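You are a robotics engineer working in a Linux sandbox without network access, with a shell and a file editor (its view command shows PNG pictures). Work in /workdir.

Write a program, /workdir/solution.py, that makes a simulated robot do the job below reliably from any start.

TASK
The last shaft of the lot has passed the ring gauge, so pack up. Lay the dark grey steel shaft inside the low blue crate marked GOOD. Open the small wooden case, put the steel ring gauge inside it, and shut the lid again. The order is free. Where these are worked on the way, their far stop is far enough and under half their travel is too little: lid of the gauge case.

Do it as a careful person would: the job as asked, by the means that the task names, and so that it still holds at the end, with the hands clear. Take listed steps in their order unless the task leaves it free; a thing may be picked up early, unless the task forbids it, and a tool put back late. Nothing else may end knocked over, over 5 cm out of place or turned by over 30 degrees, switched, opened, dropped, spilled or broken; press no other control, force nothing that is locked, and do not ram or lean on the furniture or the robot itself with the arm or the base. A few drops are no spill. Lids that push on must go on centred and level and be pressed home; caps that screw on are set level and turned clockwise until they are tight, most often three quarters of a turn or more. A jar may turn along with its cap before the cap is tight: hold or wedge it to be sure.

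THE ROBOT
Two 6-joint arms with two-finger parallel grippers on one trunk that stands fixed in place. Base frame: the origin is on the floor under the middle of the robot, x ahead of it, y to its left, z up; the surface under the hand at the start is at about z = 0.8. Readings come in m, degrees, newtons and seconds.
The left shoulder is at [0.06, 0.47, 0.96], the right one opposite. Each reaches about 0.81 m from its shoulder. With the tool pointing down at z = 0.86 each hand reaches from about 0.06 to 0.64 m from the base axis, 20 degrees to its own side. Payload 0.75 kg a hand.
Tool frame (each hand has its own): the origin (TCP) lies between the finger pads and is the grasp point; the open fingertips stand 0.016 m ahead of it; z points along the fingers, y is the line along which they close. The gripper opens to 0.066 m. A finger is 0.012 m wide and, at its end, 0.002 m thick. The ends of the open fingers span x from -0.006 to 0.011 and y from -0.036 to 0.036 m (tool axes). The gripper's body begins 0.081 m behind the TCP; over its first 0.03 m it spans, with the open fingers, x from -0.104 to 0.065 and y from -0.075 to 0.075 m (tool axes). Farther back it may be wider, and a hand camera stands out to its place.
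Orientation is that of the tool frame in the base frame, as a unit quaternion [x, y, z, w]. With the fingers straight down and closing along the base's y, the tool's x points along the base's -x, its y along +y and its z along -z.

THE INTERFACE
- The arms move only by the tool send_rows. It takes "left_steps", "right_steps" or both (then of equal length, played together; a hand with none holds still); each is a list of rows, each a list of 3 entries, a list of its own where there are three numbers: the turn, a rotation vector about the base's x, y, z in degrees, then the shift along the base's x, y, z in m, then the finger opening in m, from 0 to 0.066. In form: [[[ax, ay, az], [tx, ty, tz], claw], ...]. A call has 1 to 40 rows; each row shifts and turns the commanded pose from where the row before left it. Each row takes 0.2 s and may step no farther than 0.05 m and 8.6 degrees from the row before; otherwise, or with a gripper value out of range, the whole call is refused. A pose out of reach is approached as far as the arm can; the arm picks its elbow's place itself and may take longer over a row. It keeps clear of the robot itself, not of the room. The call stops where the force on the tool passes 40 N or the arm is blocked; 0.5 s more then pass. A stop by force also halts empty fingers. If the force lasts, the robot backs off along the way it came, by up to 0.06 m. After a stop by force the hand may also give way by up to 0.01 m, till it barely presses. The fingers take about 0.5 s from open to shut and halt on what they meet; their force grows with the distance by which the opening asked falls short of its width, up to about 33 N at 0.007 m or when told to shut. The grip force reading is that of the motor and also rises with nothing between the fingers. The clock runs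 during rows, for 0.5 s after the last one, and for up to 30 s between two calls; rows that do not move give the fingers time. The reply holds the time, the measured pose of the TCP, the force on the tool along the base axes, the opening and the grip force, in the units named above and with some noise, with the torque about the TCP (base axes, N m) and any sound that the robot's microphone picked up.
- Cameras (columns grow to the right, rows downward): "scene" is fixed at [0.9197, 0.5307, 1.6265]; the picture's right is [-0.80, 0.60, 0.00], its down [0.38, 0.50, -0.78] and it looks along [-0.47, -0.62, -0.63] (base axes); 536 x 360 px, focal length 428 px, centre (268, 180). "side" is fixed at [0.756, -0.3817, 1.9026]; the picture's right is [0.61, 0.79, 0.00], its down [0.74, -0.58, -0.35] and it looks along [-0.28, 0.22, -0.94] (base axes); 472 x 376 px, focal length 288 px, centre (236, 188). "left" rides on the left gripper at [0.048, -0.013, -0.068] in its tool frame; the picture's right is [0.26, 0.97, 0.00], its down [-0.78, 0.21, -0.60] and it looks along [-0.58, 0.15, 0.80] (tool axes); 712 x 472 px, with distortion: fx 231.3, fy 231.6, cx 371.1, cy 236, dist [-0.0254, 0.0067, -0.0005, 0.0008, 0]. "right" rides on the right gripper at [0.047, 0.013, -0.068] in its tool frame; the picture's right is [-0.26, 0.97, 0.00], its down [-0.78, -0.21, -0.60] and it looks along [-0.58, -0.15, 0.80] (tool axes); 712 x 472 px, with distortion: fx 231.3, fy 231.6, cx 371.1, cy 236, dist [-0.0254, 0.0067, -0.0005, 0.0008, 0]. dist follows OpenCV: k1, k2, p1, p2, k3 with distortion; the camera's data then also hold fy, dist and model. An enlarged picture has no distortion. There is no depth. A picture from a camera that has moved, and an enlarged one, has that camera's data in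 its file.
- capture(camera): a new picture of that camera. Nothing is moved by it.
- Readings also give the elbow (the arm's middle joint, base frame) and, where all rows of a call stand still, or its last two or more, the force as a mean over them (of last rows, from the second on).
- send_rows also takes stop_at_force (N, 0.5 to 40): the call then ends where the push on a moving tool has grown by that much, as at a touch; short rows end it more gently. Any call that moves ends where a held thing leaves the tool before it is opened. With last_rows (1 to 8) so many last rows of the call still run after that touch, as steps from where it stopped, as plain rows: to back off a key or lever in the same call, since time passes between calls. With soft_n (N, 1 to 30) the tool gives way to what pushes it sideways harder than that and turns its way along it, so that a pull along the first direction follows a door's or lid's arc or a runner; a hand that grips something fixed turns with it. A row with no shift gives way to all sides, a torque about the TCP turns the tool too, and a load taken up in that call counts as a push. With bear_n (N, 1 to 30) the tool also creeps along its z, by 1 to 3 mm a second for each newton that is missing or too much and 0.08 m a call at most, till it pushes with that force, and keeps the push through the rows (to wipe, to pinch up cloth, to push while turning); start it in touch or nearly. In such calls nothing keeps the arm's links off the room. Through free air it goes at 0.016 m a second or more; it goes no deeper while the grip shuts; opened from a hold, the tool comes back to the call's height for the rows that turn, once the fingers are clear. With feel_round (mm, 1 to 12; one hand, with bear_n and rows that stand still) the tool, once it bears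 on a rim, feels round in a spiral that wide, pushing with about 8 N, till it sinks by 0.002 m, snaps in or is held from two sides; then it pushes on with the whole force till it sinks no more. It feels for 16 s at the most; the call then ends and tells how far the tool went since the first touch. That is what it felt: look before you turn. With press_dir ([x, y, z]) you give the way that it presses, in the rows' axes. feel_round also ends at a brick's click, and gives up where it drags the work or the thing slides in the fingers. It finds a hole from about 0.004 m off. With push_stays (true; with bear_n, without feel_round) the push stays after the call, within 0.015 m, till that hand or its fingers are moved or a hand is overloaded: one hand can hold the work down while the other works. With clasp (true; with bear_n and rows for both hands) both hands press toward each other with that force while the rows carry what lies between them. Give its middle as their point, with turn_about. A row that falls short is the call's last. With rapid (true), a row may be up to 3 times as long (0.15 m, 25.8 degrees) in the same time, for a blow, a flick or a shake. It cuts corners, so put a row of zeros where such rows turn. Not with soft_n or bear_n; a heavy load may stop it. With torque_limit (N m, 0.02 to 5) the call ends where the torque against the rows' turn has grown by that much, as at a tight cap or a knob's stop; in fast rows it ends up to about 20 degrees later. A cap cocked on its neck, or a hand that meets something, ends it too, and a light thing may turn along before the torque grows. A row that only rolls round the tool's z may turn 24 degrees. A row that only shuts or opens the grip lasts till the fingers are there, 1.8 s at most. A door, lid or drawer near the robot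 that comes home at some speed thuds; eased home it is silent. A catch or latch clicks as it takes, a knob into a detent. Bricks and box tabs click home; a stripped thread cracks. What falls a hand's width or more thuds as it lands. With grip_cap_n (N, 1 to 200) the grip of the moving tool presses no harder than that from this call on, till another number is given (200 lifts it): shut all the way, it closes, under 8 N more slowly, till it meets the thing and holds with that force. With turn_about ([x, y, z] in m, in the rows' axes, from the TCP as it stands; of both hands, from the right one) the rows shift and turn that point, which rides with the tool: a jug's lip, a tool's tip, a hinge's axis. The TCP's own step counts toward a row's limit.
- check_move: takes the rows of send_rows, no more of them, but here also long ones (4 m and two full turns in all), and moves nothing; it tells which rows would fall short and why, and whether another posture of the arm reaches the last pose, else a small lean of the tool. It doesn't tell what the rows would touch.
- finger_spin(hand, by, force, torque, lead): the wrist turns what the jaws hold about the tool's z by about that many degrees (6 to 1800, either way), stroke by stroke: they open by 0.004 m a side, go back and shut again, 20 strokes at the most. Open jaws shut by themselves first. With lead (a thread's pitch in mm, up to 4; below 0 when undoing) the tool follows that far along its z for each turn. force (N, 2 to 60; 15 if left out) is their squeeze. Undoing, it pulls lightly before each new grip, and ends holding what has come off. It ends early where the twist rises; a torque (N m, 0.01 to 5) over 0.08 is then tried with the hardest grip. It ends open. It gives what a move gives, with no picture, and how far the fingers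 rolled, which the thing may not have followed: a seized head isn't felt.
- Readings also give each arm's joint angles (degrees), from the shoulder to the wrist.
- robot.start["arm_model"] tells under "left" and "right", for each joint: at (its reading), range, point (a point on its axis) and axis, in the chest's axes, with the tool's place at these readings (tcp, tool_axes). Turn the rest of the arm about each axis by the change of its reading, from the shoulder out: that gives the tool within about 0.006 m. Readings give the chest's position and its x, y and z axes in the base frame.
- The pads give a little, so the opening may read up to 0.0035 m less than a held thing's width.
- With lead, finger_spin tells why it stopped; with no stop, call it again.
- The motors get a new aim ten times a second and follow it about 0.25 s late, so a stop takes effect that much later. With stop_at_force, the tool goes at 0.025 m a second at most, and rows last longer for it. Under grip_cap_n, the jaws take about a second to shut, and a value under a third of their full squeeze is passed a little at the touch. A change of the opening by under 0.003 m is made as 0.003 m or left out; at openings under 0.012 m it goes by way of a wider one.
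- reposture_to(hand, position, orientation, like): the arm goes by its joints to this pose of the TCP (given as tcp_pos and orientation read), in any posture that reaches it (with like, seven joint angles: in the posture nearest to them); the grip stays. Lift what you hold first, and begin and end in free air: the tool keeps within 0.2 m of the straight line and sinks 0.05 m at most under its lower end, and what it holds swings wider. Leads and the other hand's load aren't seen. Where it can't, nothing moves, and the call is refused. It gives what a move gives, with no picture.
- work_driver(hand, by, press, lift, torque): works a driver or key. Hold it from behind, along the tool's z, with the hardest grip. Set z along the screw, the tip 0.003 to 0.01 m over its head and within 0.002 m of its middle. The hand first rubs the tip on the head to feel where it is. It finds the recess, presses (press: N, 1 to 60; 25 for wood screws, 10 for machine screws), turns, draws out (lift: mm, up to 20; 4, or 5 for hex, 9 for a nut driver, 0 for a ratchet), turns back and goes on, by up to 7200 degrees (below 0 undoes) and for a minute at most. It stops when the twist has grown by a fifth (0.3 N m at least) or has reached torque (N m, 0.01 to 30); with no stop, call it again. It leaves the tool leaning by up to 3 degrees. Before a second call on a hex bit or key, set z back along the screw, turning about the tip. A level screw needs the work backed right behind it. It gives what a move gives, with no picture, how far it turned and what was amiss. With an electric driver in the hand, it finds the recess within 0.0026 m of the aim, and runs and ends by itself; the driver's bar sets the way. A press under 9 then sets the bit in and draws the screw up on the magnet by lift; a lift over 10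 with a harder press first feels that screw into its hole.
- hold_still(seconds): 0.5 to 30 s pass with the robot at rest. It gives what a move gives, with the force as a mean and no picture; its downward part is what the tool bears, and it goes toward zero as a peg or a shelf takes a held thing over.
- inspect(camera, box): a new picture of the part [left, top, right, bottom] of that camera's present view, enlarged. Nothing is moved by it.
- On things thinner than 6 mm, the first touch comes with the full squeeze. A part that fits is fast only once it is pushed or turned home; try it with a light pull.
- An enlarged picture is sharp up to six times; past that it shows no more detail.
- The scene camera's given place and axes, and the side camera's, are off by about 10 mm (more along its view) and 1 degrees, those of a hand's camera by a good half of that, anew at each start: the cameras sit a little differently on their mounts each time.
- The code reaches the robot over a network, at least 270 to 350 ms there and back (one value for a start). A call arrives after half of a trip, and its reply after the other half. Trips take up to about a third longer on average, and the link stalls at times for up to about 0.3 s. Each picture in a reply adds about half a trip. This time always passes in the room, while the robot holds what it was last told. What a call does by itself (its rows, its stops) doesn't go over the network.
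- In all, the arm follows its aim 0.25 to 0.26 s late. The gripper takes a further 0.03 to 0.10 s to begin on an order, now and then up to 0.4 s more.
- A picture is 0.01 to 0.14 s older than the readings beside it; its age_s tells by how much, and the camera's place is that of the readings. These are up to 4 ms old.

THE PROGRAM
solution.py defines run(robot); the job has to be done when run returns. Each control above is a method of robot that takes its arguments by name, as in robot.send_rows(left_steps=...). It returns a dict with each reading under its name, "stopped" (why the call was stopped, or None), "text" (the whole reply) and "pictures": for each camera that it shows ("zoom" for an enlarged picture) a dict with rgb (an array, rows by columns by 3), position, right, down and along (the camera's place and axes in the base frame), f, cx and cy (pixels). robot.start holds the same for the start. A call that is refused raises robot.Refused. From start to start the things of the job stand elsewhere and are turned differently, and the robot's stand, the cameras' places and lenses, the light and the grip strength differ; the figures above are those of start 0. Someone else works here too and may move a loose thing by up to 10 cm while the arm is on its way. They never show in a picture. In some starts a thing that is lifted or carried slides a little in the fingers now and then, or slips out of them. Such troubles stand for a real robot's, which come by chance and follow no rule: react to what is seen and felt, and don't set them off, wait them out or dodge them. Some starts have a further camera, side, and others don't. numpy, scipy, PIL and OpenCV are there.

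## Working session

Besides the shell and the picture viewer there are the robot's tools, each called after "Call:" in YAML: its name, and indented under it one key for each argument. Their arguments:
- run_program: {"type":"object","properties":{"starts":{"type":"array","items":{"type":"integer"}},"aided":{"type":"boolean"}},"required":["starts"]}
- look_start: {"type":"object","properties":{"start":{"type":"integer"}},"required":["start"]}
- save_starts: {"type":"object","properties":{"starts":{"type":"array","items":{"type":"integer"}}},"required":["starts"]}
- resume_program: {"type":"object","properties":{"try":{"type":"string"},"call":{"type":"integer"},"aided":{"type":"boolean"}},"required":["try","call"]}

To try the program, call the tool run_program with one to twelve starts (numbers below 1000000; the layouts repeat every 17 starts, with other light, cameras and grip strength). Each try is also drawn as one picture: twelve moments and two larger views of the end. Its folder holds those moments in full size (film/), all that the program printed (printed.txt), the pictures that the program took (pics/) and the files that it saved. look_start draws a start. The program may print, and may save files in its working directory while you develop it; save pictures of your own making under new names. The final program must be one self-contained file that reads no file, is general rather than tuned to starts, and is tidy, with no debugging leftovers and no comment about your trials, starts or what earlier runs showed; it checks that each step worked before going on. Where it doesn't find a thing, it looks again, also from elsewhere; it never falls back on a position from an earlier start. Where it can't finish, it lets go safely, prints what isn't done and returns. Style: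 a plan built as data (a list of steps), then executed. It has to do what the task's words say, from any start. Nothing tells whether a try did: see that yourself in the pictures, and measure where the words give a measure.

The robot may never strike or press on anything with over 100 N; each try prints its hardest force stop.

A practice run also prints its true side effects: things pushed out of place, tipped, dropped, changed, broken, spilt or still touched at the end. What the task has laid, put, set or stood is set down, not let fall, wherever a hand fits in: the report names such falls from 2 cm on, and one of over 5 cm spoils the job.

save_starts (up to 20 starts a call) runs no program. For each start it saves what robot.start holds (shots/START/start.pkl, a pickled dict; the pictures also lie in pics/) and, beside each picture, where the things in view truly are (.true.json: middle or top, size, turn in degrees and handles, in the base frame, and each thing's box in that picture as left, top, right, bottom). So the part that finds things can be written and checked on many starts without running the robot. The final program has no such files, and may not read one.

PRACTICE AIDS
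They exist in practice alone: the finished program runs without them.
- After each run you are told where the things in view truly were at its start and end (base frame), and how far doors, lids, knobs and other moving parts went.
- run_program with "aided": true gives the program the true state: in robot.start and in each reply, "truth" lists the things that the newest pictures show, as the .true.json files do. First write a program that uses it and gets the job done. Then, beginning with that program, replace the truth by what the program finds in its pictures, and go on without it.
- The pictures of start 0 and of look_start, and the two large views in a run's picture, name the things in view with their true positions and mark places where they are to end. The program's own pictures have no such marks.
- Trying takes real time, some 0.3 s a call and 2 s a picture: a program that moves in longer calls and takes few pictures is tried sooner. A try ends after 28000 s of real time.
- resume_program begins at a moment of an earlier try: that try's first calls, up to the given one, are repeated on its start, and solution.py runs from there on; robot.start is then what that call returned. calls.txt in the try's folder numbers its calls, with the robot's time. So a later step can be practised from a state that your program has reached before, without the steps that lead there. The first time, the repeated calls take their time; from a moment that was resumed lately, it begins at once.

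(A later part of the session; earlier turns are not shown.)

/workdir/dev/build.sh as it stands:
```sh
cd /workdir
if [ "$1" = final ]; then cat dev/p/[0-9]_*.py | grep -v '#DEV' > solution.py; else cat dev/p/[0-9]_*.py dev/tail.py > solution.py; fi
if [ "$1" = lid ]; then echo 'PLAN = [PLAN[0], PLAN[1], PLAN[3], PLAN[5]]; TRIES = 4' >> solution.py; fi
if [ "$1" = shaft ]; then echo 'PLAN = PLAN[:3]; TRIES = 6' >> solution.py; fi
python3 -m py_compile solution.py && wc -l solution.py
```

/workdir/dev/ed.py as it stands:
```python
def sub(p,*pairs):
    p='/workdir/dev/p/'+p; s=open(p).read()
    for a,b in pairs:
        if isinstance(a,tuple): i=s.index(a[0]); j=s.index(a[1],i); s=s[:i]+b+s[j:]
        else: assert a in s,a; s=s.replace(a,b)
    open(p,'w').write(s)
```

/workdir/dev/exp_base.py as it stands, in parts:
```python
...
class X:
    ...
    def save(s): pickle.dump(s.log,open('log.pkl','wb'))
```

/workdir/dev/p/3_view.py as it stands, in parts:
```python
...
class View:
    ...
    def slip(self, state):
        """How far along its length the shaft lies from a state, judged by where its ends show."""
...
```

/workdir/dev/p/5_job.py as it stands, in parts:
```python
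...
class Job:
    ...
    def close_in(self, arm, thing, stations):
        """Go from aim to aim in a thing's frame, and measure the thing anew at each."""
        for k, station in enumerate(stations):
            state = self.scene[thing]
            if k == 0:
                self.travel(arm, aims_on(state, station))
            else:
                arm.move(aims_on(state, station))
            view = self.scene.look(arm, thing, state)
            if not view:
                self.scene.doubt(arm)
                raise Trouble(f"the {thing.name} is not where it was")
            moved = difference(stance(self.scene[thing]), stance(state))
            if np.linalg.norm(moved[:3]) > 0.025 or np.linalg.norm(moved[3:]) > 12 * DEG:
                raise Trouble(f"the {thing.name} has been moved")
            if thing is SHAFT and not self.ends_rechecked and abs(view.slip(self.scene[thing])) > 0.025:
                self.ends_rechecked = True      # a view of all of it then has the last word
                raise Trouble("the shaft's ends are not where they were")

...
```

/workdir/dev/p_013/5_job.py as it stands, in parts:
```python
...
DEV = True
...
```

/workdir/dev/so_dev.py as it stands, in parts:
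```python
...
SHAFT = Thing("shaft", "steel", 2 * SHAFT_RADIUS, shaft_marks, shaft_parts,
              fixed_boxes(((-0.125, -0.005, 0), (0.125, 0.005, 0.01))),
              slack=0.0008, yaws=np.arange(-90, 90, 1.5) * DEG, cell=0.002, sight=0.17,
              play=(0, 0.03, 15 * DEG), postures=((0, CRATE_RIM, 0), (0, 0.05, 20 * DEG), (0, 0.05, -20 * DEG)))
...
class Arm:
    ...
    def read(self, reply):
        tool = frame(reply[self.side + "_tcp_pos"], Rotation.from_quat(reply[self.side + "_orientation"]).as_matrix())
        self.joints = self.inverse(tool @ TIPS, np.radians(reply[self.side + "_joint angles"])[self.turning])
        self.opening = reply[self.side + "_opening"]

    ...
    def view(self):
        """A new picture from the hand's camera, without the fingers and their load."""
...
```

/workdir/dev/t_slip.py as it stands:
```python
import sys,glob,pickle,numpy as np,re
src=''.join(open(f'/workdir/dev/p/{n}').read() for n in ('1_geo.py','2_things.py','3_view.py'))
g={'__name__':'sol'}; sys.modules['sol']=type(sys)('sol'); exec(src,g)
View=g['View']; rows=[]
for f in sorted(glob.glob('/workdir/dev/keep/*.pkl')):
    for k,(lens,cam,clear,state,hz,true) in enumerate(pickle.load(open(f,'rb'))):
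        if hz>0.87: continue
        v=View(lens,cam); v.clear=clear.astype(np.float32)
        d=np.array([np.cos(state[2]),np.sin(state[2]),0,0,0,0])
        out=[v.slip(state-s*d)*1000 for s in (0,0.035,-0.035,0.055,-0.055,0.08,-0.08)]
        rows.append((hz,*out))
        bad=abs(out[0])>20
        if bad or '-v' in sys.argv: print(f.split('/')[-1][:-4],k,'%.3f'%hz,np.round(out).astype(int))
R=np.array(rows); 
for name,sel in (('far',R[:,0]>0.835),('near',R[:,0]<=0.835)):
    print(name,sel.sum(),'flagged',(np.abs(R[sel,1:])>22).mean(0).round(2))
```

```bash
cd /workdir; grep -v '^  ' runs/040_start604/out.txt | cut -c1-140 | tail -32; grep -v '^  ' runs/040_start603/out.txt | cut -c1-140 | tail -20
```

```text
STEP lay the shaft in the crate
M#6_1 r shaft free 1.00 at [ 334.8 -186.9] yaw 81.3 off [-2.2  1.1] 0.3 dz -0.1 so 0.99
M#6_2 r shaft free 1.00 at [ 337.6 -188.8] yaw 80.9 off [ 0.6 -0.8] -0.1 dz -0.1 so 0.99
route 3.7 right 25 crate
grasp 1.1 [ 0.  0. 25.]
INJECT slide 0.08
M#7_1 r shaft stay 0.76 at [ 345.5 -108.3] yaw 81.4 off [ 8.5 79.7] 0.4 dz -0.8 so 0.57
M#7_2 r shaft free 0.46 at [356.7 -70.8] yaw 80.5 off [ 19.7 117.2] -0.5 dz -3.3 so 0.46
M#7_3 r shaft free 0.04 at [419.5  23.5] yaw 58.3 off [ 82.5 211.5] -22.7 dz -0.4 so 0.23
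M#8_1 r shaft stay 0.80 at [ 345.4 -108.4] yaw 81.4 off [ 8.4 79.6] 0.4 dz 0.5 so 0.55
M#8_2 r shaft free 0.72 at [ 345.8 -109.4] yaw 81.3 off [ 8.8 78.6] 0.3 dz 0.5 so 0.57
M#8_3 r shaft free 0.06 at [413.3  29.4] yaw 59.5 off [ 76.3 217.4] -21.5 dz 1.1 so 0.25
berth 2.5 [-37.7   0.9  14.6] [ 50. -15.  25.]
M#9_1 r crate stay 0.99 at [ 727.8 -316.6] yaw 0.4 off [-2.2  3.4] 0.4 dz -0.9 so 0.89
M#10_1 r shaft stay 0.73 at [ 685.2 -322.7] yaw 47.6 off [47.2 53.3] 2.6 dz 0.0 so 0.71
M#10_2 r shaft free 0.73 at [ 685.2 -322.4] yaw 47.6 off [47.2 53.6] 2.6 dz -0.6 so 0.71
M#10_3 r shaft free 1.00 at [ 635.3 -375.2] yaw 47.9 off [-2.7  0.8] 2.9 dz 0.6 so 1.00
M#11_1 r shaft stay 0.86 at [ 634.2 -374.6] yaw 49.0 off [-3.8  1.4] 4.0 dz -0.6 so 0.88
M#12_1 r crate stay 0.99 at [ 727. -310.] yaw 1.3 off [-3. 10.] 1.3 dz 0.6 so 0.85
M#13_1 r shaft stay 0.91 at [ 636.7 -370.5] yaw 46.9 z 844.9 tilt -13.7 off [-1.3  5.5] 1.9 truez 850 dz 0.1 so 1.00
M#14_1 r shaft stay 1.00 at [ 636.3 -370.8] yaw 46.7 z 848.6 tilt -14.9 off [-1.7  5.2] 1.7 truez 850 dz -0.2 so 1.00
M#15_1 r shaft stay 1.00 at [ 635.6 -370.7] yaw 46.6 z 849.7 tilt -15.2 off [-2.4  5.3] 1.6 truez 850 dz 0.3 so 0.97
route 4.1 right 40 crate
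grasp 1.2 [ 0.  0. 40.]
M#16_1 r shaft stay 1.00 at [ 635.8 -372.1] yaw 46.2 z 850.3 tilt -15.6 off [-2.2  3.9] 1.2 truez 850 dz -0.1 so 0.93
M#17_1 r shaft stay 1.00 at [ 635.9 -372.1] yaw 46.1 z 851.2 tilt -16.0 off [-2.1  3.9] 1.1 truez 850 dz -0.3 so 0.94
berth 2.9 [-22.3  11.8  15.2] [40. -5. 40.]
M#18_1 r crate stay 0.97 at [ 727.8 -313.2] yaw 0.9 off [-2.2  6.8] 0.9 dz -1.4 so 0.83
M#19_1 r shaft stay 1.00 at [ 706.2 -302.4] yaw 40.3 off [-1.8  6.6] 1.3 dz 2.0 so 1.00
M#20_1 r crate stay 0.99 at [ 727.4 -313.7] yaw 0.7 off [-2.6  6.3] 0.7 dz -0.1 so 0.86
All is packed up.
cpu 45
M#7_1 r shaft stay 0.98 at [ 271.  -270.2] yaw 75.4 off [-14.  -54.2] -1.6 dz -1.0 so 0.99
M#8_1 r shaft stay 0.98 at [ 270.7 -269.9] yaw 75.2 off [-14.3 -53.9] -1.8 dz -0.5 so 0.99
berth 2.9 [-37.8   0.7  14.5] [-50.  25.  10.]
M#9_1 r crate stay 0.94 at [ 729.7 -377.3] yaw -1.3 off [-0.3 -7.3] -1.3 dz 2.0 so 0.78
lay the shaft in the crate: the shaft did not go down to its place
berth 0.2 [ 405.4 -274.2    0.1] [60.  0. 10.]
M#10_1 r shaft free 0.83 at [ 417.5 -258.5] yaw 59.6 off [-14.5 -30.5] -1.4 dz -0.3 so 0.88
M#10_2 r shaft free 1.00 at [ 433.9 -230.4] yaw 59.7 off [ 1.9 -2.4] -1.3 dz -0.7 so 1.00
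route 3.0 right 10 crate
M#11_1 r crate free 0.98 at [ 729.6 -375.9] yaw -1.3 off [-0.4 -5.9] -1.3 dz 0.7 so 0.91
M#11_2 r crate free 0.98 at [ 729.9 -376.2] yaw -1.4 off [-0.1 -6.2] -1.4 dz 0.7 so 0.91
grasp 0.2 [ 0.  0. 10.]
M#12_1 r shaft stay 1.00 at [ 432.  -230.6] yaw 59.9 off [ 0.  -2.6] -1.1 dz -0.5 so 1.00
M#13_1 r shaft stay 0.99 at [ 431.9 -230.5] yaw 59.9 off [-0.1 -2.5] -1.1 dz -0.1 so 1.00
berth 2.8 [-37.8   0.7  14.5] [-50.  25.  10.]
M#14_1 r crate stay 0.89 at [ 729.7 -377.3] yaw -1.1 off [-0.3 -7.3] -1.1 dz 1.1 so 0.75
M#15_1 r shaft stay 1.00 at [ 693.  -373.9] yaw -50.6 off [ 1.  -4.9] -0.6 dz 0.6 so 0.93
M#16_1 r crate stay 0.98 at [ 729.5 -376.5] yaw -1.0 off [-0.5 -6.5] -1.0 dz -0.2 so 0.91
All is packed up.
cpu 43
```

```bash
cd /workdir; rm -rf dev/p_v6; cp -r dev/p dev/p_v6; bash dev/build.sh final; cp solution.py dev/solution_v6.py; awk 'length>120' solution.py; grep -nE "DEV|KEEP|TRUTH|truth|open\(|pickle|print\(" solution.py; python3 -m pyflakes solution.py 2>&1 | head; md5sum solution.py
```

```text
1443 solution.py
666:        self.stated_mount = self.mount = None   # the camera's pose on the hand: as read, and in truth
1428:            print(f"{step.words}: {trouble}")
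1443:    print("Not done: " + "; ".join(undone) if undone else "All is packed up.")
python3.13: No module named pyflakes
99a189c9eaa8a5e84066ffc0aebe0d05  solution.py
```

Call:
run_program:
  starts: [40010,40011,40012,40013,40014,40015,40016,40017,40018]

```text
start 40010: the program ran to its end; ended at 322 s after 128 calls; force stops 0; side effects: none; picture: runs/041_start40010/film.png
truly, at the start (base frame, m): dark steel shaft middle [0.337, -0.188, 0.805], turned -99.0 degrees; crate for good shafts top [0.73, -0.32, 0.814], turned -90.0 degrees; lid of the gauge case middle [0.373, 0.078, 0.824], turned to -0.0 degrees (shut 0.0, open 105.0); 10 mm GO ring gauge middle [0.412, -0.08, 0.805], turned 107.0 degrees; gauge case top [0.373, 0.077, 0.806], turned 146.0 degrees; wooden gauge case middle [0.373, 0.077, 0.81], turned 146.0 degrees; dial arm middle [0.588, 0.016, 0.925], turned to -0.0 degrees (shut 0.0, open 100.0); dial plunger middle [0.575, 0.02, 0.874], slid to -0.0 (shut 0.0, open 0.008)
truly, at the end (base frame, m): dark steel shaft middle [0.694, -0.318, 0.819], turned 130.0 degrees; crate for good shafts top [0.73, -0.32, 0.814], turned -90.0 degrees; lid of the gauge case middle [0.369, 0.075, 0.824], turned to -0.0 degrees (shut 0.0, open 105.0); 10 mm GO ring gauge middle [0.371, 0.077, 0.811], turned -77.0 degrees; gauge case top [0.369, 0.075, 0.806], turned 145.0 degrees; steel shaft middle [0.647, 0.475, 0.805], turned 180.0 degrees; steel shaft middle [0.651, 0.444, 0.805], turned 180.0 degrees; steel shaft middle [0.648, 0.495, 0.805], turned 180.0 degrees; steel shaft middle [0.647, 0.506, 0.805], turned 180.0 degrees; steel shaft middle [0.659, 0.454, 0.805], turned 180.0 degrees; red-marked steel shaft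 middle [0.662, 0.465, 0.805], turned 180.0 degrees; steel shaft middle [0.662, 0.485, 0.805], turned 180.0 degrees; yellow-marked steel shaft middle [0.657, 0.515, 0.805], turned 180.0 degrees; reject crate middle [0.62, -0.64, 0.837], turned -90.0 degrees; wooden gauge case middle [0.369, 0.075, 0.81], turned 145.0 degrees
truly, parts that move: lid of the gauge case turns from 0 (shut) to 105 (open) degrees: -0 at the start, -0 to 105 on the way, -0 at the end; dial arm turns from 0 (shut) to 100 (open) degrees: -0 at the start, -0 to -0 on the way, -0 at the end; dial plunger slides from 0 (shut) to 8 (open) mm: -0 at the start, -0 to -0 on the way, -0 at the end; right bench drawer slides from 0 (shut) to 340 (open) mm: 0 at the start, 0 to 0 on the way, 0 at the end; sliding jaw of the caliper slides from 0 (shut) to 130 (open) mm: 20 at the start, 20 to 20 on the way, 20 at the end; dial needle turns from 0 (shut) to 576 (open) degrees: -0.1 at the start, -0.1 to -0.1 on the way, -0.1 at the end
All is packed up.

start 40011: the program ran to its end; ended at 318 s after 125 calls; force stops 0; side effects: none; picture: runs/041_start40011/film.png
truly, at the start (base frame, m): dark steel shaft middle [0.365, -0.213, 0.805], turned 123.0 degrees; crate for good shafts top [0.73, -0.32, 0.814], turned -90.0 degrees; lid of the gauge case middle [0.39, 0.254, 0.824], turned to -0.0 degrees (shut 0.0, open 105.0); 10 mm GO ring gauge middle [0.486, -0.091, 0.805], turned -89.0 degrees; gauge case top [0.391, 0.254, 0.806], turned -87.0 degrees; wooden gauge case middle [0.391, 0.254, 0.81], turned -87.0 degrees; dial arm middle [0.588, 0.016, 0.925], turned to -0.0 degrees (shut 0.0, open 100.0); steel shaft middle [0.651, 0.444, 0.805], turned -180.0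 degrees; steel shaft middle [0.659, 0.454, 0.805], turned -180.0 degrees
truly, at the end (base frame, m): dark steel shaft middle [0.693, -0.325, 0.819], turned 49.0 degrees; crate for good shafts top [0.73, -0.32, 0.814], turned -90.0 degrees; lid of the gauge case middle [0.391, 0.254, 0.824], turned to -0.0 degrees (shut 0.0, open 105.0); 10 mm GO ring gauge middle [0.386, 0.253, 0.811], turned 142.0 degrees; gauge case top [0.392, 0.254, 0.806], turned -87.0 degrees; wooden gauge case middle [0.392, 0.254, 0.81], turned -87.0 degrees; steel shaft middle [0.647, 0.475, 0.805], turned 180.0 degrees; steel shaft middle [0.651, 0.444, 0.805], turned -180.0 degrees; steel shaft middle [0.648, 0.496, 0.805], turned -180.0 degrees; steel shaft middle [0.647, 0.506, 0.805], turned -180.0 degrees; steel shaft middle [0.659, 0.454, 0.805], turned -180.0 degrees; red-marked steel shaft middle [0.662, 0.465, 0.805], turned -180.0 degrees; steel shaft middle [0.662, 0.486, 0.805], turned -180.0 degrees; yellow-marked steel shaft middle [0.657, 0.515, 0.805], turned 180.0 degrees; reject crate middle [0.62, -0.64, 0.837], turned -90.0 degrees
truly, parts that move: lid of the gauge case turns from 0 (shut) to 105 (open) degrees: -0 at the start, -0 to 105 on the way, -0 at the end; dial arm turns from 0 (shut) to 100 (open) degrees: -0 at the start, -0 to -0 on the way, -0 at the end; dial plunger slides from 0 (shut) to 8 (open) mm: -0 at the start, -0 to -0 on the way, -0 at the end; dial needle turns from 0 (shut) to 576 (open) degrees: -0.1 at the start, -0.1 to -0.1 on the way, -0.1 at the end; sliding jaw of the caliper slides from 0 (shut) to 130 (open) mm: 20 at the start, 20 to 20 on the way, 20 at the end
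All is packed up.

start 40012: the program ran to its end; ended at 364 s after 158 calls; force stops 0; side effects: none; picture: runs/041_start40012/film.png
truly, at the start (base frame, m): dark steel shaft middle [0.344, -0.114, 0.805], turned -130.0 degrees; crate for good shafts top [0.78, -0.32, 0.814], turned -90.0 degrees; lid of the gauge case middle [0.455, 0.127, 0.824], turned to -0.0 degrees (shut 0.0, open 105.0); 10 mm GO ring gauge middle [0.465, -0.186, 0.805], turned 143.0 degrees; gauge case top [0.454, 0.127, 0.806], turned 67.0 degrees; wooden gauge case middle [0.454, 0.127, 0.81], turned 67.0 degrees; dial needle middle [0.614, 0.02, 0.931], turned to -0.1 degrees (shut 0.0, open 576.0); dial arm middle [0.638, 0.016, 0.925], turned to -0.0 degrees (shut 0.0, open 100.0); dial plunger middle [0.625, 0.02, 0.874], slid to -0.0 (shut 0.0, open 0.008)
truly, at the end (base frame, m): dark steel shaft middle [0.75, -0.327, 0.819], turned 135.0 degrees; crate for good shafts top [0.78, -0.32, 0.814], turned -90.0 degrees; lid of the gauge case middle [0.45, 0.129, 0.824], turned to -0.0 degrees (shut 0.0, open 105.0); 10 mm GO ring gauge middle [0.461, 0.145, 0.811], turned -95.0 degrees; gauge case top [0.449, 0.129, 0.806], turned 67.0 degrees; wooden gauge case middle [0.449, 0.129, 0.81], turned 67.0 degrees; right bench drawer middle [0.443, -0.48, 0.652], slid to 0.0 (shut 0.0, open 0.34); reject crate middle [0.67, -0.64, 0.837], turned -90.0 degrees; steel shaft middle [0.697, 0.475, 0.805], turned 180.0 degrees; steel shaft middle [0.701, 0.444, 0.805], turned -180.0 degrees; steel shaft middle [0.698, 0.496, 0.805], turned -180.0 degrees; steel shaft middle [0.697, 0.506, 0.805], turned -180.0 degrees
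truly, parts that move: lid of the gauge case turns from 0 (shut) to 105 (open) degrees: -0 at the start, -0 to 105 on the way, -0 at the end; dial needle turns from 0 (shut) to 576 (open) degrees: -0.1 at the start, -0.1 to -0.1 on the way, -0.1 at the end; dial arm turns from 0 (shut) to 100 (open) degrees: -0 at the start, -0 to -0 on the way, -0 at the end; dial plunger slides from 0 (shut) to 8 (open) mm: -0 at the start, -0 to -0 on the way, -0 at the end; right bench drawer slides from 0 (shut) to 340 (open) mm: 0 at the start, 0 to 0 on the way, 0 at the end; sliding jaw of the caliper slides from 0 (shut) to 130 (open) mm: 20 at the start, 20 to 20 on the way, 20 at the end
All is packed up.

start 40013: the program ran to its end; ended at 286 s after 108 calls; force stops 0; side effects: none; picture: runs/041_start40013/film.png
truly, at the start (base frame, m): dark steel shaft middle [0.4, -0.149, 0.805], turned -22.0 degrees; crate for good shafts top [0.78, -0.27, 0.814], turned -90.0 degrees; lid of the gauge case middle [0.426, 0.104, 0.824], turned to -0.0 degrees (shut 0.0, open 105.0); 10 mm GO ring gauge middle [0.365, -0.03, 0.805], turned -1.0 degrees; gauge case top [0.425, 0.103, 0.806], turned 130.0 degrees; wooden gauge case middle [0.425, 0.103, 0.81], turned 130.0 degrees; dial arm middle [0.638, 0.066, 0.925], turned to -0.0 degrees (shut 0.0, open 100.0); dial plunger middle [0.625, 0.07, 0.874], slid to -0.0 (shut 0.0, open 0.008)
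truly, at the end (base frame, m): dark steel shaft middle [0.751, -0.296, 0.819], turned 40.0 degrees; crate for good shafts top [0.78, -0.27, 0.814], turned -90.0 degrees; lid of the gauge case middle [0.421, 0.098, 0.824], turned to -0.0 degrees (shut 0.0, open 105.0); 10 mm GO ring gauge middle [0.423, 0.097, 0.811], turned -152.0 degrees; gauge case top [0.421, 0.097, 0.806], turned 130.0 degrees; right bench drawer middle [0.443, -0.43, 0.652], slid to 0.0 (shut 0.0, open 0.34); wooden gauge case middle [0.421, 0.097, 0.81], turned 130.0 degrees; reject crate middle [0.67, -0.59, 0.837], turned -90.0 degrees; steel shaft middle [0.701, 0.494, 0.805], turned -180.0 degrees; steel shaft middle [0.697, 0.525, 0.805], turned 180.0 degrees
truly, parts that move: lid of the gauge case turns from 0 (shut) to 105 (open) degrees: -0 at the start, -0 to 105 on the way, -0 at the end; dial arm turns from 0 (shut) to 100 (open) degrees: -0 at the start, -0 to -0 on the way, -0 at the end; dial plunger slides from 0 (shut) to 8 (open) mm: -0 at the start, -0 to -0 on the way, -0 at the end; dial needle turns from 0 (shut) to 576 (open) degrees: -0.1 at the start, -0.1 to -0.1 on the way, -0.1 at the end; right bench drawer slides from 0 (shut) to 340 (open) mm: 0 at the start, 0 to 0 on the way, 0 at the end; digital scale tare button slides from 0 (shut) to 2 (open) mm: -0 at the start, -0 to -0 on the way, -0 at the end; sliding jaw of the caliper slides from 0 (shut) to 130 (open) mm: 20 at the start, 20 to 20 on the way, 20 at the end
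All is packed up.

start 40014: the program ran to its end; ended at 298 s after 120 calls; force stops 1, the hardest at 40 N; side effects: none; picture: runs/041_start40014/film.png
truly, at the start (base frame, m): dark steel shaft middle [0.344, -0.127, 0.805], turned -179.0 degrees; crate for good shafts top [0.797, -0.198, 0.814], turned 91.0 degrees; lid of the gauge case middle [0.336, 0.191, 0.824], turned to -0.0 degrees (shut 0.0, open 105.0); 10 mm GO ring gauge middle [0.46, 0.009, 0.805], turned -56.0 degrees; gauge case top [0.335, 0.191, 0.806], turned 66.0 degrees; wooden gauge case middle [0.335, 0.191, 0.81], turned 66.0 degrees; dial arm middle [0.588, 0.116, 0.925], turned to -0.0 degrees (shut 0.0, open 100.0); dial plunger middle [0.575, 0.12, 0.874], slid to -0.0 (shut 0.0, open 0.008); steel shaft middle [0.622, -0.2, 0.819], turned 91.0 degrees; steel shaft middle [0.632, -0.2, 0.819], turned 91.0 degrees
truly, at the end (base frame, m): dark steel shaft middle [0.765, -0.222, 0.819], turned -139.0 degrees; crate for good shafts top [0.797, -0.198, 0.814], turned 91.0 degrees; lid of the gauge case middle [0.339, 0.195, 0.824], turned to -0.0 degrees (shut 0.0, open 105.0); 10 mm GO ring gauge middle [0.339, 0.195, 0.811], turned 167.0 degrees; gauge case top [0.338, 0.195, 0.806], turned 67.0 degrees; wooden gauge case middle [0.338, 0.195, 0.81], turned 67.0 degrees; reject crate middle [0.62, -0.54, 0.837], turned -90.0 degrees; steel shaft middle [0.651, 0.544, 0.805], turned 180.0 degrees; steel shaft middle [0.647, 0.575, 0.805], turned 180.0 degrees; dial arm middle [0.588, 0.116, 0.925], turned to -0.0 degrees (shut 0.0, open 100.0); steel shaft middle [0.66, 0.554, 0.805], turned 180.0 degrees; steel shaft middle [0.622, -0.2, 0.819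], turned 91.0 degrees; red-marked steel shaft middle [0.662, 0.565, 0.805], turned 180.0 degrees; steel shaft middle [0.648, 0.595, 0.805], turned 180.0 degrees; steel shaft middle [0.632, -0.2, 0.819], turned 91.0 degrees; steel shaft middle [0.647, 0.606, 0.805], turned 180.0 degrees
truly, parts that move: lid of the gauge case turns from 0 (shut) to 105 (open) degrees: -0 at the start, -0 to 105 on the way, -0 at the end; dial arm turns from 0 (shut) to 100 (open) degrees: -0 at the start, -0 to -0 on the way, -0 at the end; dial plunger slides from 0 (shut) to 8 (open) mm: -0 at the start, -0 to -0 on the way, -0 at the end; right bench drawer slides from 0 (shut) to 340 (open) mm: 0 at the start, 0 to 0 on the way, 0 at the end; digital scale tare button slides from 0 (shut) to 2 (open) mm: -0 at the start, -0 to -0 on the way, -0 at the end; dial needle turns from 0 (shut) to 576 (open) degrees: -0.1 at the start, -0.1 to -0.1 on the way, -0.1 at the end; sliding jaw of the caliper slides from 0 (shut) to 130 (open) mm: 20 at the start, 20 to 20 on the way, 20 at the end
lay the shaft in the crate: the shaft's ends are not where they were
All is packed up.

start 40015: the program ran to its end; ended at 306 s after 124 calls; force stops 0; side effects: none; picture: runs/041_start40015/film.png
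truly, at the start (base frame, m): dark steel shaft middle [0.31, -0.173, 0.805], turned 90.0 degrees; crate for good shafts top [0.741, -0.258, 0.814], turned 86.0 degrees; lid of the gauge case middle [0.444, 0.122, 0.824], turned to -0.0 degrees (shut 0.0, open 105.0); 10 mm GO ring gauge middle [0.447, -0.109, 0.805], turned 99.0 degrees; gauge case top [0.445, 0.122, 0.806], turned -82.0 degrees; steel shaft middle [0.566, -0.247, 0.819], turned 86.0 degrees; wooden gauge case middle [0.445, 0.122, 0.81], turned -82.0 degrees; steel shaft middle [0.576, -0.248, 0.819], turned 86.0 degrees; steel shaft middle [0.587, -0.248, 0.819], turned 86.0 degrees; dial arm middle [0.638, 0.066, 0.925], turned to -0.0 degrees (shut 0.0, open 100.0); dial plunger middle [0.625, 0.07, 0.874], slid to -0.0 (shut 0.0, open 0.008)
truly, at the end (base frame, m): dark steel shaft middle [0.711, -0.266, 0.819], turned 41.0 degrees; crate for good shafts top [0.741, -0.258, 0.814], turned 86.0 degrees; lid of the gauge case middle [0.445, 0.122, 0.824], turned to -0.0 degrees (shut 0.0, open 105.0); 10 mm GO ring gauge middle [0.442, 0.12, 0.811], turned -144.0 degrees; gauge case top [0.446, 0.122, 0.806], turned -82.0 degrees; steel shaft middle [0.566, -0.247, 0.819], turned 86.0 degrees; steel shaft middle [0.576, -0.248, 0.819], turned 86.0 degrees; steel shaft middle [0.587, -0.248, 0.819], turned 86.0 degrees; wooden gauge case middle [0.446, 0.122, 0.81], turned -82.0 degrees; right bench drawer middle [0.442, -0.43, 0.652], slid to 0.0 (shut 0.0, open 0.34); reject crate middle [0.67, -0.59, 0.837], turned -90.0 degrees; steel shaft middle [0.701, 0.494, 0.805], turned 180.0 degrees; steel shaft middle [0.697, 0.525, 0.805], turned 180.0 degrees; steel shaft middle [0.71,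 0.504, 0.805], turned 180.0 degrees; steel shaft middle [0.698, 0.545, 0.805], turned 180.0 degrees; steel shaft middle [0.697, 0.556, 0.805], turned 180.0 degrees
truly, parts that move: lid of the gauge case turns from 0 (shut) to 105 (open) degrees: -0 at the start, -0 to 105 on the way, -0 at the end; dial arm turns from 0 (shut) to 100 (open) degrees: -0 at the start, -0 to -0 on the way, -0 at the end; dial plunger slides from 0 (shut) to 8 (open) mm: -0 at the start, -0 to -0 on the way, -0 at the end; right bench drawer slides from 0 (shut) to 340 (open) mm: 0 at the start, 0 to 0 on the way, 0 at the end; dial needle turns from 0 (shut) to 576 (open) degrees: -0.1 at the start, -0.1 to -0.1 on the way, -0.1 at the end; sliding jaw of the caliper slides from 0 (shut) to 130 (open) mm: 20 at the start, 20 to 20 on the way, 20 at the end
All is packed up.

start 40016: the program ran to its end; ended at 324 s after 142 calls; force stops 0; side effects: none; picture: runs/041_start40016/film.png
truly, at the start (base frame, m): dark steel shaft middle [0.395, -0.095, 0.805], turned -72.0 degrees; crate for good shafts top [0.73, -0.32, 0.814], turned -90.0 degrees; lid of the gauge case middle [0.453, 0.189, 0.824], turned to -0.0 degrees (shut 0.0, open 105.0); 10 mm GO ring gauge middle [0.309, -0.001, 0.805], turned 10.0 degrees; gauge case top [0.454, 0.189, 0.806], turned -124.0 degrees; wooden gauge case middle [0.454, 0.189, 0.81], turned -124.0 degrees; dial needle middle [0.564, 0.02, 0.931], turned to -0.1 degrees (shut 0.0, open 576.0); dial arm middle [0.588, 0.016, 0.925], turned to -0.0 degrees (shut 0.0, open 100.0); steel shaft middle [0.651, 0.444, 0.805], turned -180.0 degrees
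truly, at the end (base frame, m): dark steel shaft middle [0.698, -0.317, 0.819], turned 130.0 degrees; crate for good shafts top [0.73, -0.32, 0.814], turned -90.0 degrees; lid of the gauge case middle [0.451, 0.189, 0.824], turned to -0.0 degrees (shut 0.0, open 105.0); 10 mm GO ring gauge middle [0.454, 0.189, 0.811], turned 35.0 degrees; gauge case top [0.452, 0.189, 0.806], turned -125.0 degrees; wooden gauge case middle [0.452, 0.189, 0.81], turned -125.0 degrees; steel shaft middle [0.647, 0.475, 0.805], turned 180.0 degrees; steel shaft middle [0.651, 0.444, 0.805], turned -180.0 degrees; steel shaft middle [0.648, 0.496, 0.805], turned -180.0 degrees; steel shaft middle [0.647, 0.506, 0.805], turned -180.0 degrees; steel shaft middle [0.659, 0.454, 0.805], turned -180.0 degrees; red-marked steel shaft middle [0.662, 0.465, 0.805], turned -180.0 degrees; steel shaft middle [0.662, 0.486, 0.805], turned -180.0 degrees; yellow-marked steel shaft middle [0.657, 0.515, 0.805], turned 180.0 degrees; reject crate middle [0.62, -0.64, 0.837], turned -90.0 degrees
truly, parts that move: lid of the gauge case turns from 0 (shut) to 105 (open) degrees: -0 at the start, -0 to 105 on the way, -0 at the end; dial needle turns from 0 (shut) to 576 (open) degrees: -0.1 at the start, -0.1 to -0.1 on the way, -0.1 at the end; dial arm turns from 0 (shut) to 100 (open) degrees: -0 at the start, -0 to -0 on the way, -0 at the end; dial plunger slides from 0 (shut) to 8 (open) mm: -0 at the start, -0 to -0 on the way, -0 at the end; sliding jaw of the caliper slides from 0 (shut) to 130 (open) mm: 20 at the start, 20 to 20 on the way, 20 at the end
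All is packed up.

start 40017: the program ran to its end; ended at 330 s after 124 calls; force stops 0; side effects: none; picture: runs/041_start40017/film.png
truly, at the start (base frame, m): dark steel shaft middle [0.288, -0.045, 0.805], turned -129.0 degrees; crate for good shafts top [0.73, -0.32, 0.814], turned -90.0 degrees; lid of the gauge case middle [0.461, 0.22, 0.824], turned to -0.0 degrees (shut 0.0, open 105.0); 10 mm GO ring gauge middle [0.406, -0.041, 0.805], turned 41.0 degrees; gauge case top [0.462, 0.221, 0.806], turned -51.0 degrees; wooden gauge case middle [0.462, 0.221, 0.81], turned -51.0 degrees; dial arm middle [0.588, 0.016, 0.925], turned to -0.0 degrees (shut 0.0, open 100.0); dial plunger middle [0.575, 0.02, 0.874], slid to -0.0 (shut 0.0, open 0.008)
truly, at the end (base frame, m): dark steel shaft middle [0.699, -0.312, 0.819], turned -130.0 degrees; crate for good shafts top [0.73, -0.32, 0.814], turned -90.0 degrees; lid of the gauge case middle [0.466, 0.226, 0.824], turned to -0.0 degrees (shut 0.0, open 105.0); 10 mm GO ring gauge middle [0.467, 0.225, 0.811], turned 142.0 degrees; gauge case top [0.467, 0.227, 0.806], turned -50.0 degrees; wooden gauge case middle [0.467, 0.227, 0.81], turned -50.0 degrees; steel shaft middle [0.647, 0.475, 0.805], turned 180.0 degrees; steel shaft middle [0.651, 0.444, 0.805], turned -180.0 degrees; steel shaft middle [0.648, 0.496, 0.805], turned -180.0 degrees; steel shaft middle [0.647, 0.506, 0.805], turned -180.0 degrees; steel shaft middle [0.659, 0.454, 0.805], turned -180.0 degrees; red-marked steel shaft middle [0.662, 0.465, 0.805], turned -180.0 degrees; steel shaft middle [0.662, 0.486, 0.805], turned -180.0 degrees; yellow-marked steel shaft middle [0.657, 0.515, 0.805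], turned 180.0 degrees; reject crate middle [0.62, -0.64, 0.837], turned -90.0 degrees
truly, parts that move: lid of the gauge case turns from 0 (shut) to 105 (open) degrees: -0 at the start, -0 to 105 on the way, -0 at the end; dial arm turns from 0 (shut) to 100 (open) degrees: -0 at the start, -0 to -0 on the way, -0 at the end; dial plunger slides from 0 (shut) to 8 (open) mm: -0 at the start, -0 to -0 on the way, -0 at the end; right bench drawer slides from 0 (shut) to 340 (open) mm: 0 at the start, 0 to 0 on the way, 0 at the end; dial needle turns from 0 (shut) to 576 (open) degrees: -0.1 at the start, -0.1 to -0.1 on the way, -0.1 at the end; sliding jaw of the caliper slides from 0 (shut) to 130 (open) mm: 20 at the start, 20 to 20 on the way, 20 at the end
lay the shaft in the crate: the shaft's ends are not where they were
All is packed up.

start 40018: the program ran to its end; ended at 289 s after 110 calls; force stops 0; side effects: none; picture: runs/041_start40018/film.png
truly, at the start (base frame, m): dark steel shaft middle [0.363, -0.212, 0.805], turned 70.0 degrees; crate for good shafts top [0.73, -0.27, 0.814], turned -90.0 degrees; lid of the gauge case middle [0.286, 0.155, 0.824], turned to -0.0 degrees (shut 0.0, open 105.0); 10 mm GO ring gauge middle [0.437, -0.021, 0.805], turned 125.0 degrees; gauge case top [0.286, 0.154, 0.806], turned 160.0 degrees; wooden gauge case middle [0.286, 0.154, 0.81], turned 160.0 degrees; dial needle middle [0.564, 0.07, 0.931], turned to -0.1 degrees (shut 0.0, open 576.0); dial arm middle [0.588, 0.066, 0.925], turned to -0.0 degrees (shut 0.0, open 100.0); dial plunger middle [0.575, 0.07, 0.874], slid to -0.0 (shut 0.0, open 0.008)
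truly, at the end (base frame, m): dark steel shaft middle [0.693, -0.263, 0.819], turned -49.0 degrees; crate for good shafts top [0.73, -0.27, 0.814], turned -90.0 degrees; lid of the gauge case middle [0.286, 0.154, 0.824], turned to -0.0 degrees (shut 0.0, open 105.0); 10 mm GO ring gauge middle [0.288, 0.155, 0.811], turned 77.0 degrees; gauge case top [0.286, 0.153, 0.806], turned 157.0 degrees; wooden gauge case middle [0.286, 0.153, 0.81], turned 157.0 degrees; reject crate middle [0.62, -0.59, 0.837], turned -90.0 degrees; steel shaft middle [0.651, 0.494, 0.805], turned -180.0 degrees; steel shaft middle [0.647, 0.525, 0.805], turned 180.0 degrees; steel shaft middle [0.659, 0.504, 0.805], turned -180.0 degrees; steel shaft middle [0.648, 0.546, 0.805], turned -180.0 degrees; steel shaft middle [0.647, 0.556, 0.805], turned -180.0 degrees; red-marked steel shaft middle [0.662, 0.515, 0.805], turned -180.0 degrees; steel shaft middle [0.662, 0.536, 0.805], turned -180.0 degrees; yellow-marked steel shaft middle [0.657, 0.565, 0.805], turned 180.0 degrees; dial needle middle [0.564, 0.07, 0.931], turned to -0.1 degrees (shut 0.0, open 576.0)
truly, parts that move: lid of the gauge case turns from 0 (shut) to 105 (open) degrees: -0 at the start, -0 to 105 on the way, -0 at the end; dial needle turns from 0 (shut) to 576 (open) degrees: -0.1 at the start, -0.1 to -0.1 on the way, -0.1 at the end; dial arm turns from 0 (shut) to 100 (open) degrees: -0 at the start, -0 to -0 on the way, -0 at the end; dial plunger slides from 0 (shut) to 8 (open) mm: -0 at the start, -0 to -0 on the way, -0 at the end; sliding jaw of the caliper slides from 0 (shut) to 130 (open) mm: 20 at the start, 20 to 20 on the way, 20 at the end
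All is packed up.
```

```bash
cd /workdir; ls runs/041_start40017/pics | grep png | head -30; head -40 runs/041_start40017/calls.txt | cut -c1-160; grep -n -i "stop" runs/041_start40014/calls.txt | cut -c1-250 | head
```

```text
000_left.png
000_right.png
000_scene.png
000_side.png
002_left.png
005_right.png
006_scene.png
007_side.png
010_right.png
013_right.png
017_right.png
020_right.png
026_right.png
029_right.png
033_right.png
035_right.png
044_right.png
054_right.png
056_right.png
060_left.png
064_left.png
066_left.png
086_left.png
090_right.png
094_left.png
095_left.png
098_left.png
100_left.png
107_left.png
110_left.png
1 4.0 s send_rows
2 4.3 s capture
3 10.8 s send_rows
4 11.2 s capture
5 12.2 s capture
6 12.6 s capture
7 23.4 s send_rows
8 23.7 s capture
9 31.1 s send_rows
10 31.5 s capture
11 53.8 s send_rows
12 57.9 s send_rows
13 58.2 s capture
14 60.1 s send_rows
15 60.4 s capture
16 62.3 s send_rows
17 64.0 s send_rows
18 67.9 s send_rows
19 69.2 s send_rows
20 69.5 s capture
21 95.2 s send_rows
22 95.5 s capture
23 98.1 s send_rows
24 105.3 s send_rows
25 105.7 s capture
26 107.7 s send_rows
27 108.0 s capture
28 109.6 s send_rows
29 111.5 s send_rows
30 112.8 s send_rows
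31 114.7 s send_rows
32 116.2 s send_rows
33 123.4 s send_rows
34 123.7 s capture
35 128.9 s send_rows
36 130.1 s send_rows
37 131.8 s send_rows
38 133.2 s send_rows
39 134.8 s send_rows
40 138.4 s send_rows
```

```bash
cd /workdir; python3 - <<'F'
from PIL import Image
def m(d,names,out):
    ims=[Image.open(f'{d}/pics/{n}.png') for n in names]
    W=Image.new('RGB',(712*2,472*((len(ims)+1)//2)))
    for k,i in enumerate(ims): W.paste(i,(712*(k%2),472*(k//2)))
    W.save(out)
m('runs/041_start40017',['013_right','017_right','020_right','026_right'],'/tmp/m17.png')
F
ls runs/041_start40014/pics | grep png | head -18 | tr '\n' ' '; bash dev/build.sh shaft
```

```text
000_left.png 000_right.png 000_scene.png 000_side.png 002_left.png 005_right.png 006_scene.png 007_side.png 010_right.png 013_right.png 018_right.png 020_right.png 027_right.png 030_right.png 034_right.png 036_right.png 044_right.png 055_right.png 1544 solution.py
```

View /tmp/m17.png

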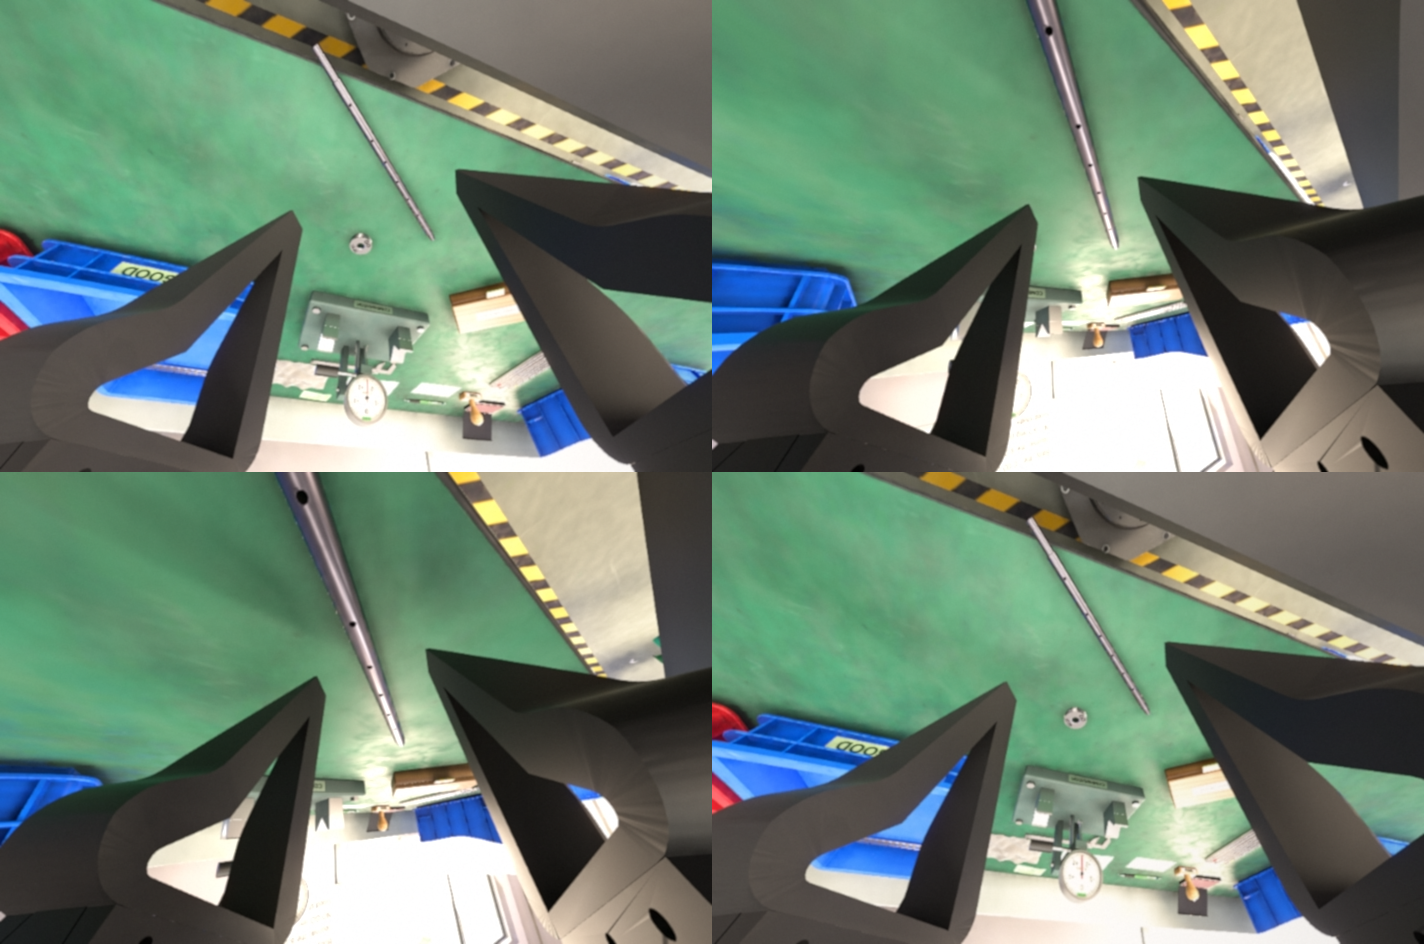

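```bash
cd /workdir; cat > /tmp/e.py <<'F'
exec(open('/workdir/dev/ed.py').read())
sub('5_job.py',('''            if thing is SHAFT and not self.ends_rechecked''','''            if thing is SHAFT: print("slip", k, round(view.slip(self.scene[thing]), 3))  #DEV
            if thing is SHAFT and not self.ends_rechecked'''))
F
python3 /tmp/e.py; bash dev/build.sh shaft
```

```text
1545 solution.py
```

Call:
run_program:
  starts: [40014,40017]
  aided: true

```text
start 40014: the program ran to its end; ended at 151 s after 46 calls; force stops 0; side effects: none; picture: runs/042_start40014/film.png
truly, at the start (base frame, m): dark steel shaft middle [0.344, -0.127, 0.805], turned -179.0 degrees; crate for good shafts top [0.797, -0.198, 0.814], turned 91.0 degrees; lid of the gauge case middle [0.336, 0.191, 0.824], turned to -0.0 degrees (shut 0.0, open 105.0); 10 mm GO ring gauge middle [0.46, 0.009, 0.805], turned -56.0 degrees; gauge case top [0.335, 0.191, 0.806], turned 66.0 degrees; wooden gauge case middle [0.335, 0.191, 0.81], turned 66.0 degrees; dial arm middle [0.588, 0.116, 0.925], turned to -0.0 degrees (shut 0.0, open 100.0); dial plunger middle [0.575, 0.12, 0.874], slid to -0.0 (shut 0.0, open 0.008); steel shaft middle [0.622, -0.2, 0.819], turned 91.0 degrees; steel shaft middle [0.632, -0.2, 0.819], turned 91.0 degrees
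truly, at the end (base frame, m): dark steel shaft middle [0.766, -0.22, 0.819], turned -140.0 degrees; crate for good shafts top [0.797, -0.198, 0.814], turned 91.0 degrees; lid of the gauge case middle [0.336, 0.191, 0.824], turned to -0.0 degrees (shut 0.0, open 105.0); 10 mm GO ring gauge middle [0.46, 0.009, 0.805], turned -56.0 degrees; gauge case top [0.335, 0.191, 0.806], turned 66.0 degrees; steel shaft middle [0.622, -0.2, 0.819], turned 91.0 degrees; steel shaft middle [0.632, -0.2, 0.819], turned 91.0 degrees; steel shaft middle [0.642, -0.2, 0.819], turned 91.0 degrees; crate for good shafts middle [0.797, -0.198, 0.837], turned 91.0 degrees; wooden gauge case middle [0.335, 0.191, 0.81], turned 66.0 degrees; reject crate middle [0.62, -0.54, 0.837], turned -90.0 degrees; dial arm middle [0.588, 0.116, 0.925], turned to -0.0 degrees (shut 0.0, open 100.0); steel shaft middle [0.651, 0.544, 0.805], turned 180.0 degrees; steel shaft middle [0.647, 0.575, 0.805], turned 180.0 degrees; steel shaft middle [0.66, 0.554, 0.805], turned 180.0 degrees; red-marked steel shaft middle [0.662, 0.565, 0.805], turned 180.0 degrees
truly, parts that move: lid of the gauge case turns from 0 (shut) to 105 (open) degrees: -0 at the start, -0 to -0 on the way, -0 at the end; dial arm turns from 0 (shut) to 100 (open) degrees: -0 at the start, -0 to -0 on the way, -0 at the end; dial plunger slides from 0 (shut) to 8 (open) mm: -0 at the start, -0 to -0 on the way, -0 at the end; right bench drawer slides from 0 (shut) to 340 (open) mm: 0 at the start, 0 to 0 on the way, 0 at the end; digital scale tare button slides from 0 (shut) to 2 (open) mm: -0 at the start, -0 to -0 on the way, -0 at the end; dial needle turns from 0 (shut) to 576 (open) degrees: -0.1 at the start, -0.1 to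 -0.1 on the way, -0.1 at the end
lay the shaft in the crate: the shaft's ends are not where they were

start 40017: the program ran to its end; ended at 155 s after 44 calls; force stops 0; side effects: none; picture: runs/042_start40017/film.png
truly, at the start (base frame, m): dark steel shaft middle [0.288, -0.045, 0.805], turned -129.0 degrees; crate for good shafts top [0.73, -0.32, 0.814], turned -90.0 degrees; lid of the gauge case middle [0.461, 0.22, 0.824], turned to -0.0 degrees (shut 0.0, open 105.0); 10 mm GO ring gauge middle [0.406, -0.041, 0.805], turned 41.0 degrees; gauge case top [0.462, 0.221, 0.806], turned -51.0 degrees; wooden gauge case middle [0.462, 0.221, 0.81], turned -51.0 degrees; dial arm middle [0.588, 0.016, 0.925], turned to -0.0 degrees (shut 0.0, open 100.0); dial plunger middle [0.575, 0.02, 0.874], slid to -0.0 (shut 0.0, open 0.008)
truly, at the end (base frame, m): dark steel shaft middle [0.699, -0.311, 0.819], turned -130.0 degrees; crate for good shafts top [0.73, -0.32, 0.814], turned -90.0 degrees; lid of the gauge case middle [0.461, 0.22, 0.824], turned to -0.0 degrees (shut 0.0, open 105.0); 10 mm GO ring gauge middle [0.406, -0.041, 0.805], turned 41.0 degrees; gauge case top [0.462, 0.221, 0.806], turned -51.0 degrees; crate for good shafts middle [0.73, -0.32, 0.837], turned -90.0 degrees; wooden gauge case middle [0.462, 0.221, 0.81], turned -51.0 degrees; reject crate middle [0.62, -0.64, 0.837], turned -90.0 degrees; steel shaft middle [0.647, 0.475, 0.805], turned 180.0 degrees; steel shaft middle [0.651, 0.444, 0.805], turned -180.0 degrees; steel shaft middle [0.885, -0.32, 0.819], turned -90.0 degrees; dial arm middle [0.588, 0.016, 0.925], turned to -0.0 degrees (shut 0.0, open 100.0); steel shaft middle [0.648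, 0.496, 0.805], turned -180.0 degrees; steel shaft middle [0.647, 0.506, 0.805], turned -180.0 degrees; steel shaft middle [0.659, 0.454, 0.805], turned -180.0 degrees; red-marked steel shaft middle [0.662, 0.465, 0.805], turned -180.0 degrees
truly, parts that move: lid of the gauge case turns from 0 (shut) to 105 (open) degrees: -0 at the start, -0 to -0 on the way, -0 at the end; dial arm turns from 0 (shut) to 100 (open) degrees: -0 at the start, -0 to -0 on the way, -0 at the end; dial plunger slides from 0 (shut) to 8 (open) mm: -0 at the start, -0 to -0 on the way, -0 at the end; right bench drawer slides from 0 (shut) to 340 (open) mm: 0 at the start, 0 to 0 on the way, 0 at the end; dial needle turns from 0 (shut) to 576 (open) degrees: -0.1 at the start, -0.1 to -0.1 on the way, -0.1 at the end
lay the shaft in the crate: the shaft's ends are not where they were
```

```bash
cd /workdir; grep -hE "^(slip|M#.* shaft)" runs/042_start40014/out.txt runs/042_start40017/out.txt | cut -c1-120; python3 dev/t_slip.py -v | head -n -2 | tr -d '[]' | awk '{k=($3>0.835)?"far":"near"; h[k" "$4]++} END{for(x in h) print x,h[x]}' | sort -k1,1 -k2,2n | tr '\n' ';'
```

```text
M#6_1 r shaft free 0.90 at [ 338.3 -126. ] yaw 0.5 off [-5.7  1. ] -0.5 dz 0.0 so 0.91
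M#6_2 r shaft free 0.93 at [ 343.9 -128.8] yaw 0.0 off [-0.1 -1.8] -1.0 dz 0.3 so 0.92
M#7_1 r shaft stay 1.00 at [ 339.7 -127.5] yaw 1.0 off [-4.3 -0.5] -0.0 dz 4.3 so 0.94
slip 0 0.01
M#8_1 r shaft stay 0.93 at [ 339.7 -127.3] yaw 1.0 off [-4.3 -0.3] 0.0 dz -0.4 so 0.85
slip 1 -0.03
M#9_1 r shaft free 0.94 at [ 342.5 -127. ] yaw 0.9 off [-1.5  0. ] -0.1 dz 0.1 so 0.95
M#9_2 r shaft free 0.94 at [ 343.4 -127.3] yaw 0.9 off [-0.6 -0.3] -0.1 dz 0.1 so 0.95
M#11_1 r shaft stay 1.00 at [ 343.7 -126.6] yaw 1.2 off [-0.3  0.4] 0.2 dz 1.0 so 0.93
slip 0 0.0
M#12_1 r shaft stay 0.94 at [ 343.8 -126.5] yaw 1.2 off [-0.2  0.5] 0.2 dz -0.4 so 0.92
slip 1 0.01
M#14_1 r shaft stay 1.00 at [ 770.7 -221.5] yaw 39.7 off [ 4.7 -1.5] -0.3 dz 1.2 so 1.00
M#6_1 r shaft free 0.87 at [280.  -57.6] yaw 49.1 off [ -8.  -12.6] -1.9 dz -2.8 so 0.87
M#6_2 r shaft free 0.87 at [280.9 -57.3] yaw 49.0 off [ -7.1 -12.3] -2.0 dz -2.8 so 0.87
M#7_1 r shaft stay 1.00 at [279.6 -57.8] yaw 49.4 off [ -8.4 -12.8] -1.6 dz 0.2 so 0.54
slip 0 0.005
M#8_1 r shaft stay 0.97 at [279.6 -58.1] yaw 49.5 off [ -8.4 -13.1] -1.5 dz 0.3 so 0.38
slip 1 -0.03
M#9_1 r shaft free 0.86 at [279.  -58.8] yaw 49.3 off [ -9.  -13.8] -1.7 dz -0.9 so 0.87
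M#9_2 r shaft free 0.86 at [279.8 -58.4] yaw 49.3 off [ -8.2 -13.4] -1.7 dz -0.9 so 0.87
M#11_1 r shaft stay 0.98 at [279.2 -58.6] yaw 49.5 off [ -8.8 -13.6] -1.5 dz -0.1 so 0.54
slip 0 0.01
M#12_1 r shaft stay 0.97 at [279.2 -58.7] yaw 49.6 off [ -8.8 -13.7] -1.4 dz -0.0 so 0.39
slip 1 -0.025
M#14_1 r shaft stay 1.00 at [ 702.4 -311.5] yaw 48.7 off [ 3.4 -0.5] -1.3 dz 1.7 so 1.00
far -10 4;far -5 1;far 0 6;far 5 29;far 10 12;far 15 1;far 40 1;near -15 3;near -10 2;near -5 3;near 0 1;near 5 14;near 10 24;near 15 9;near 35 1;
```

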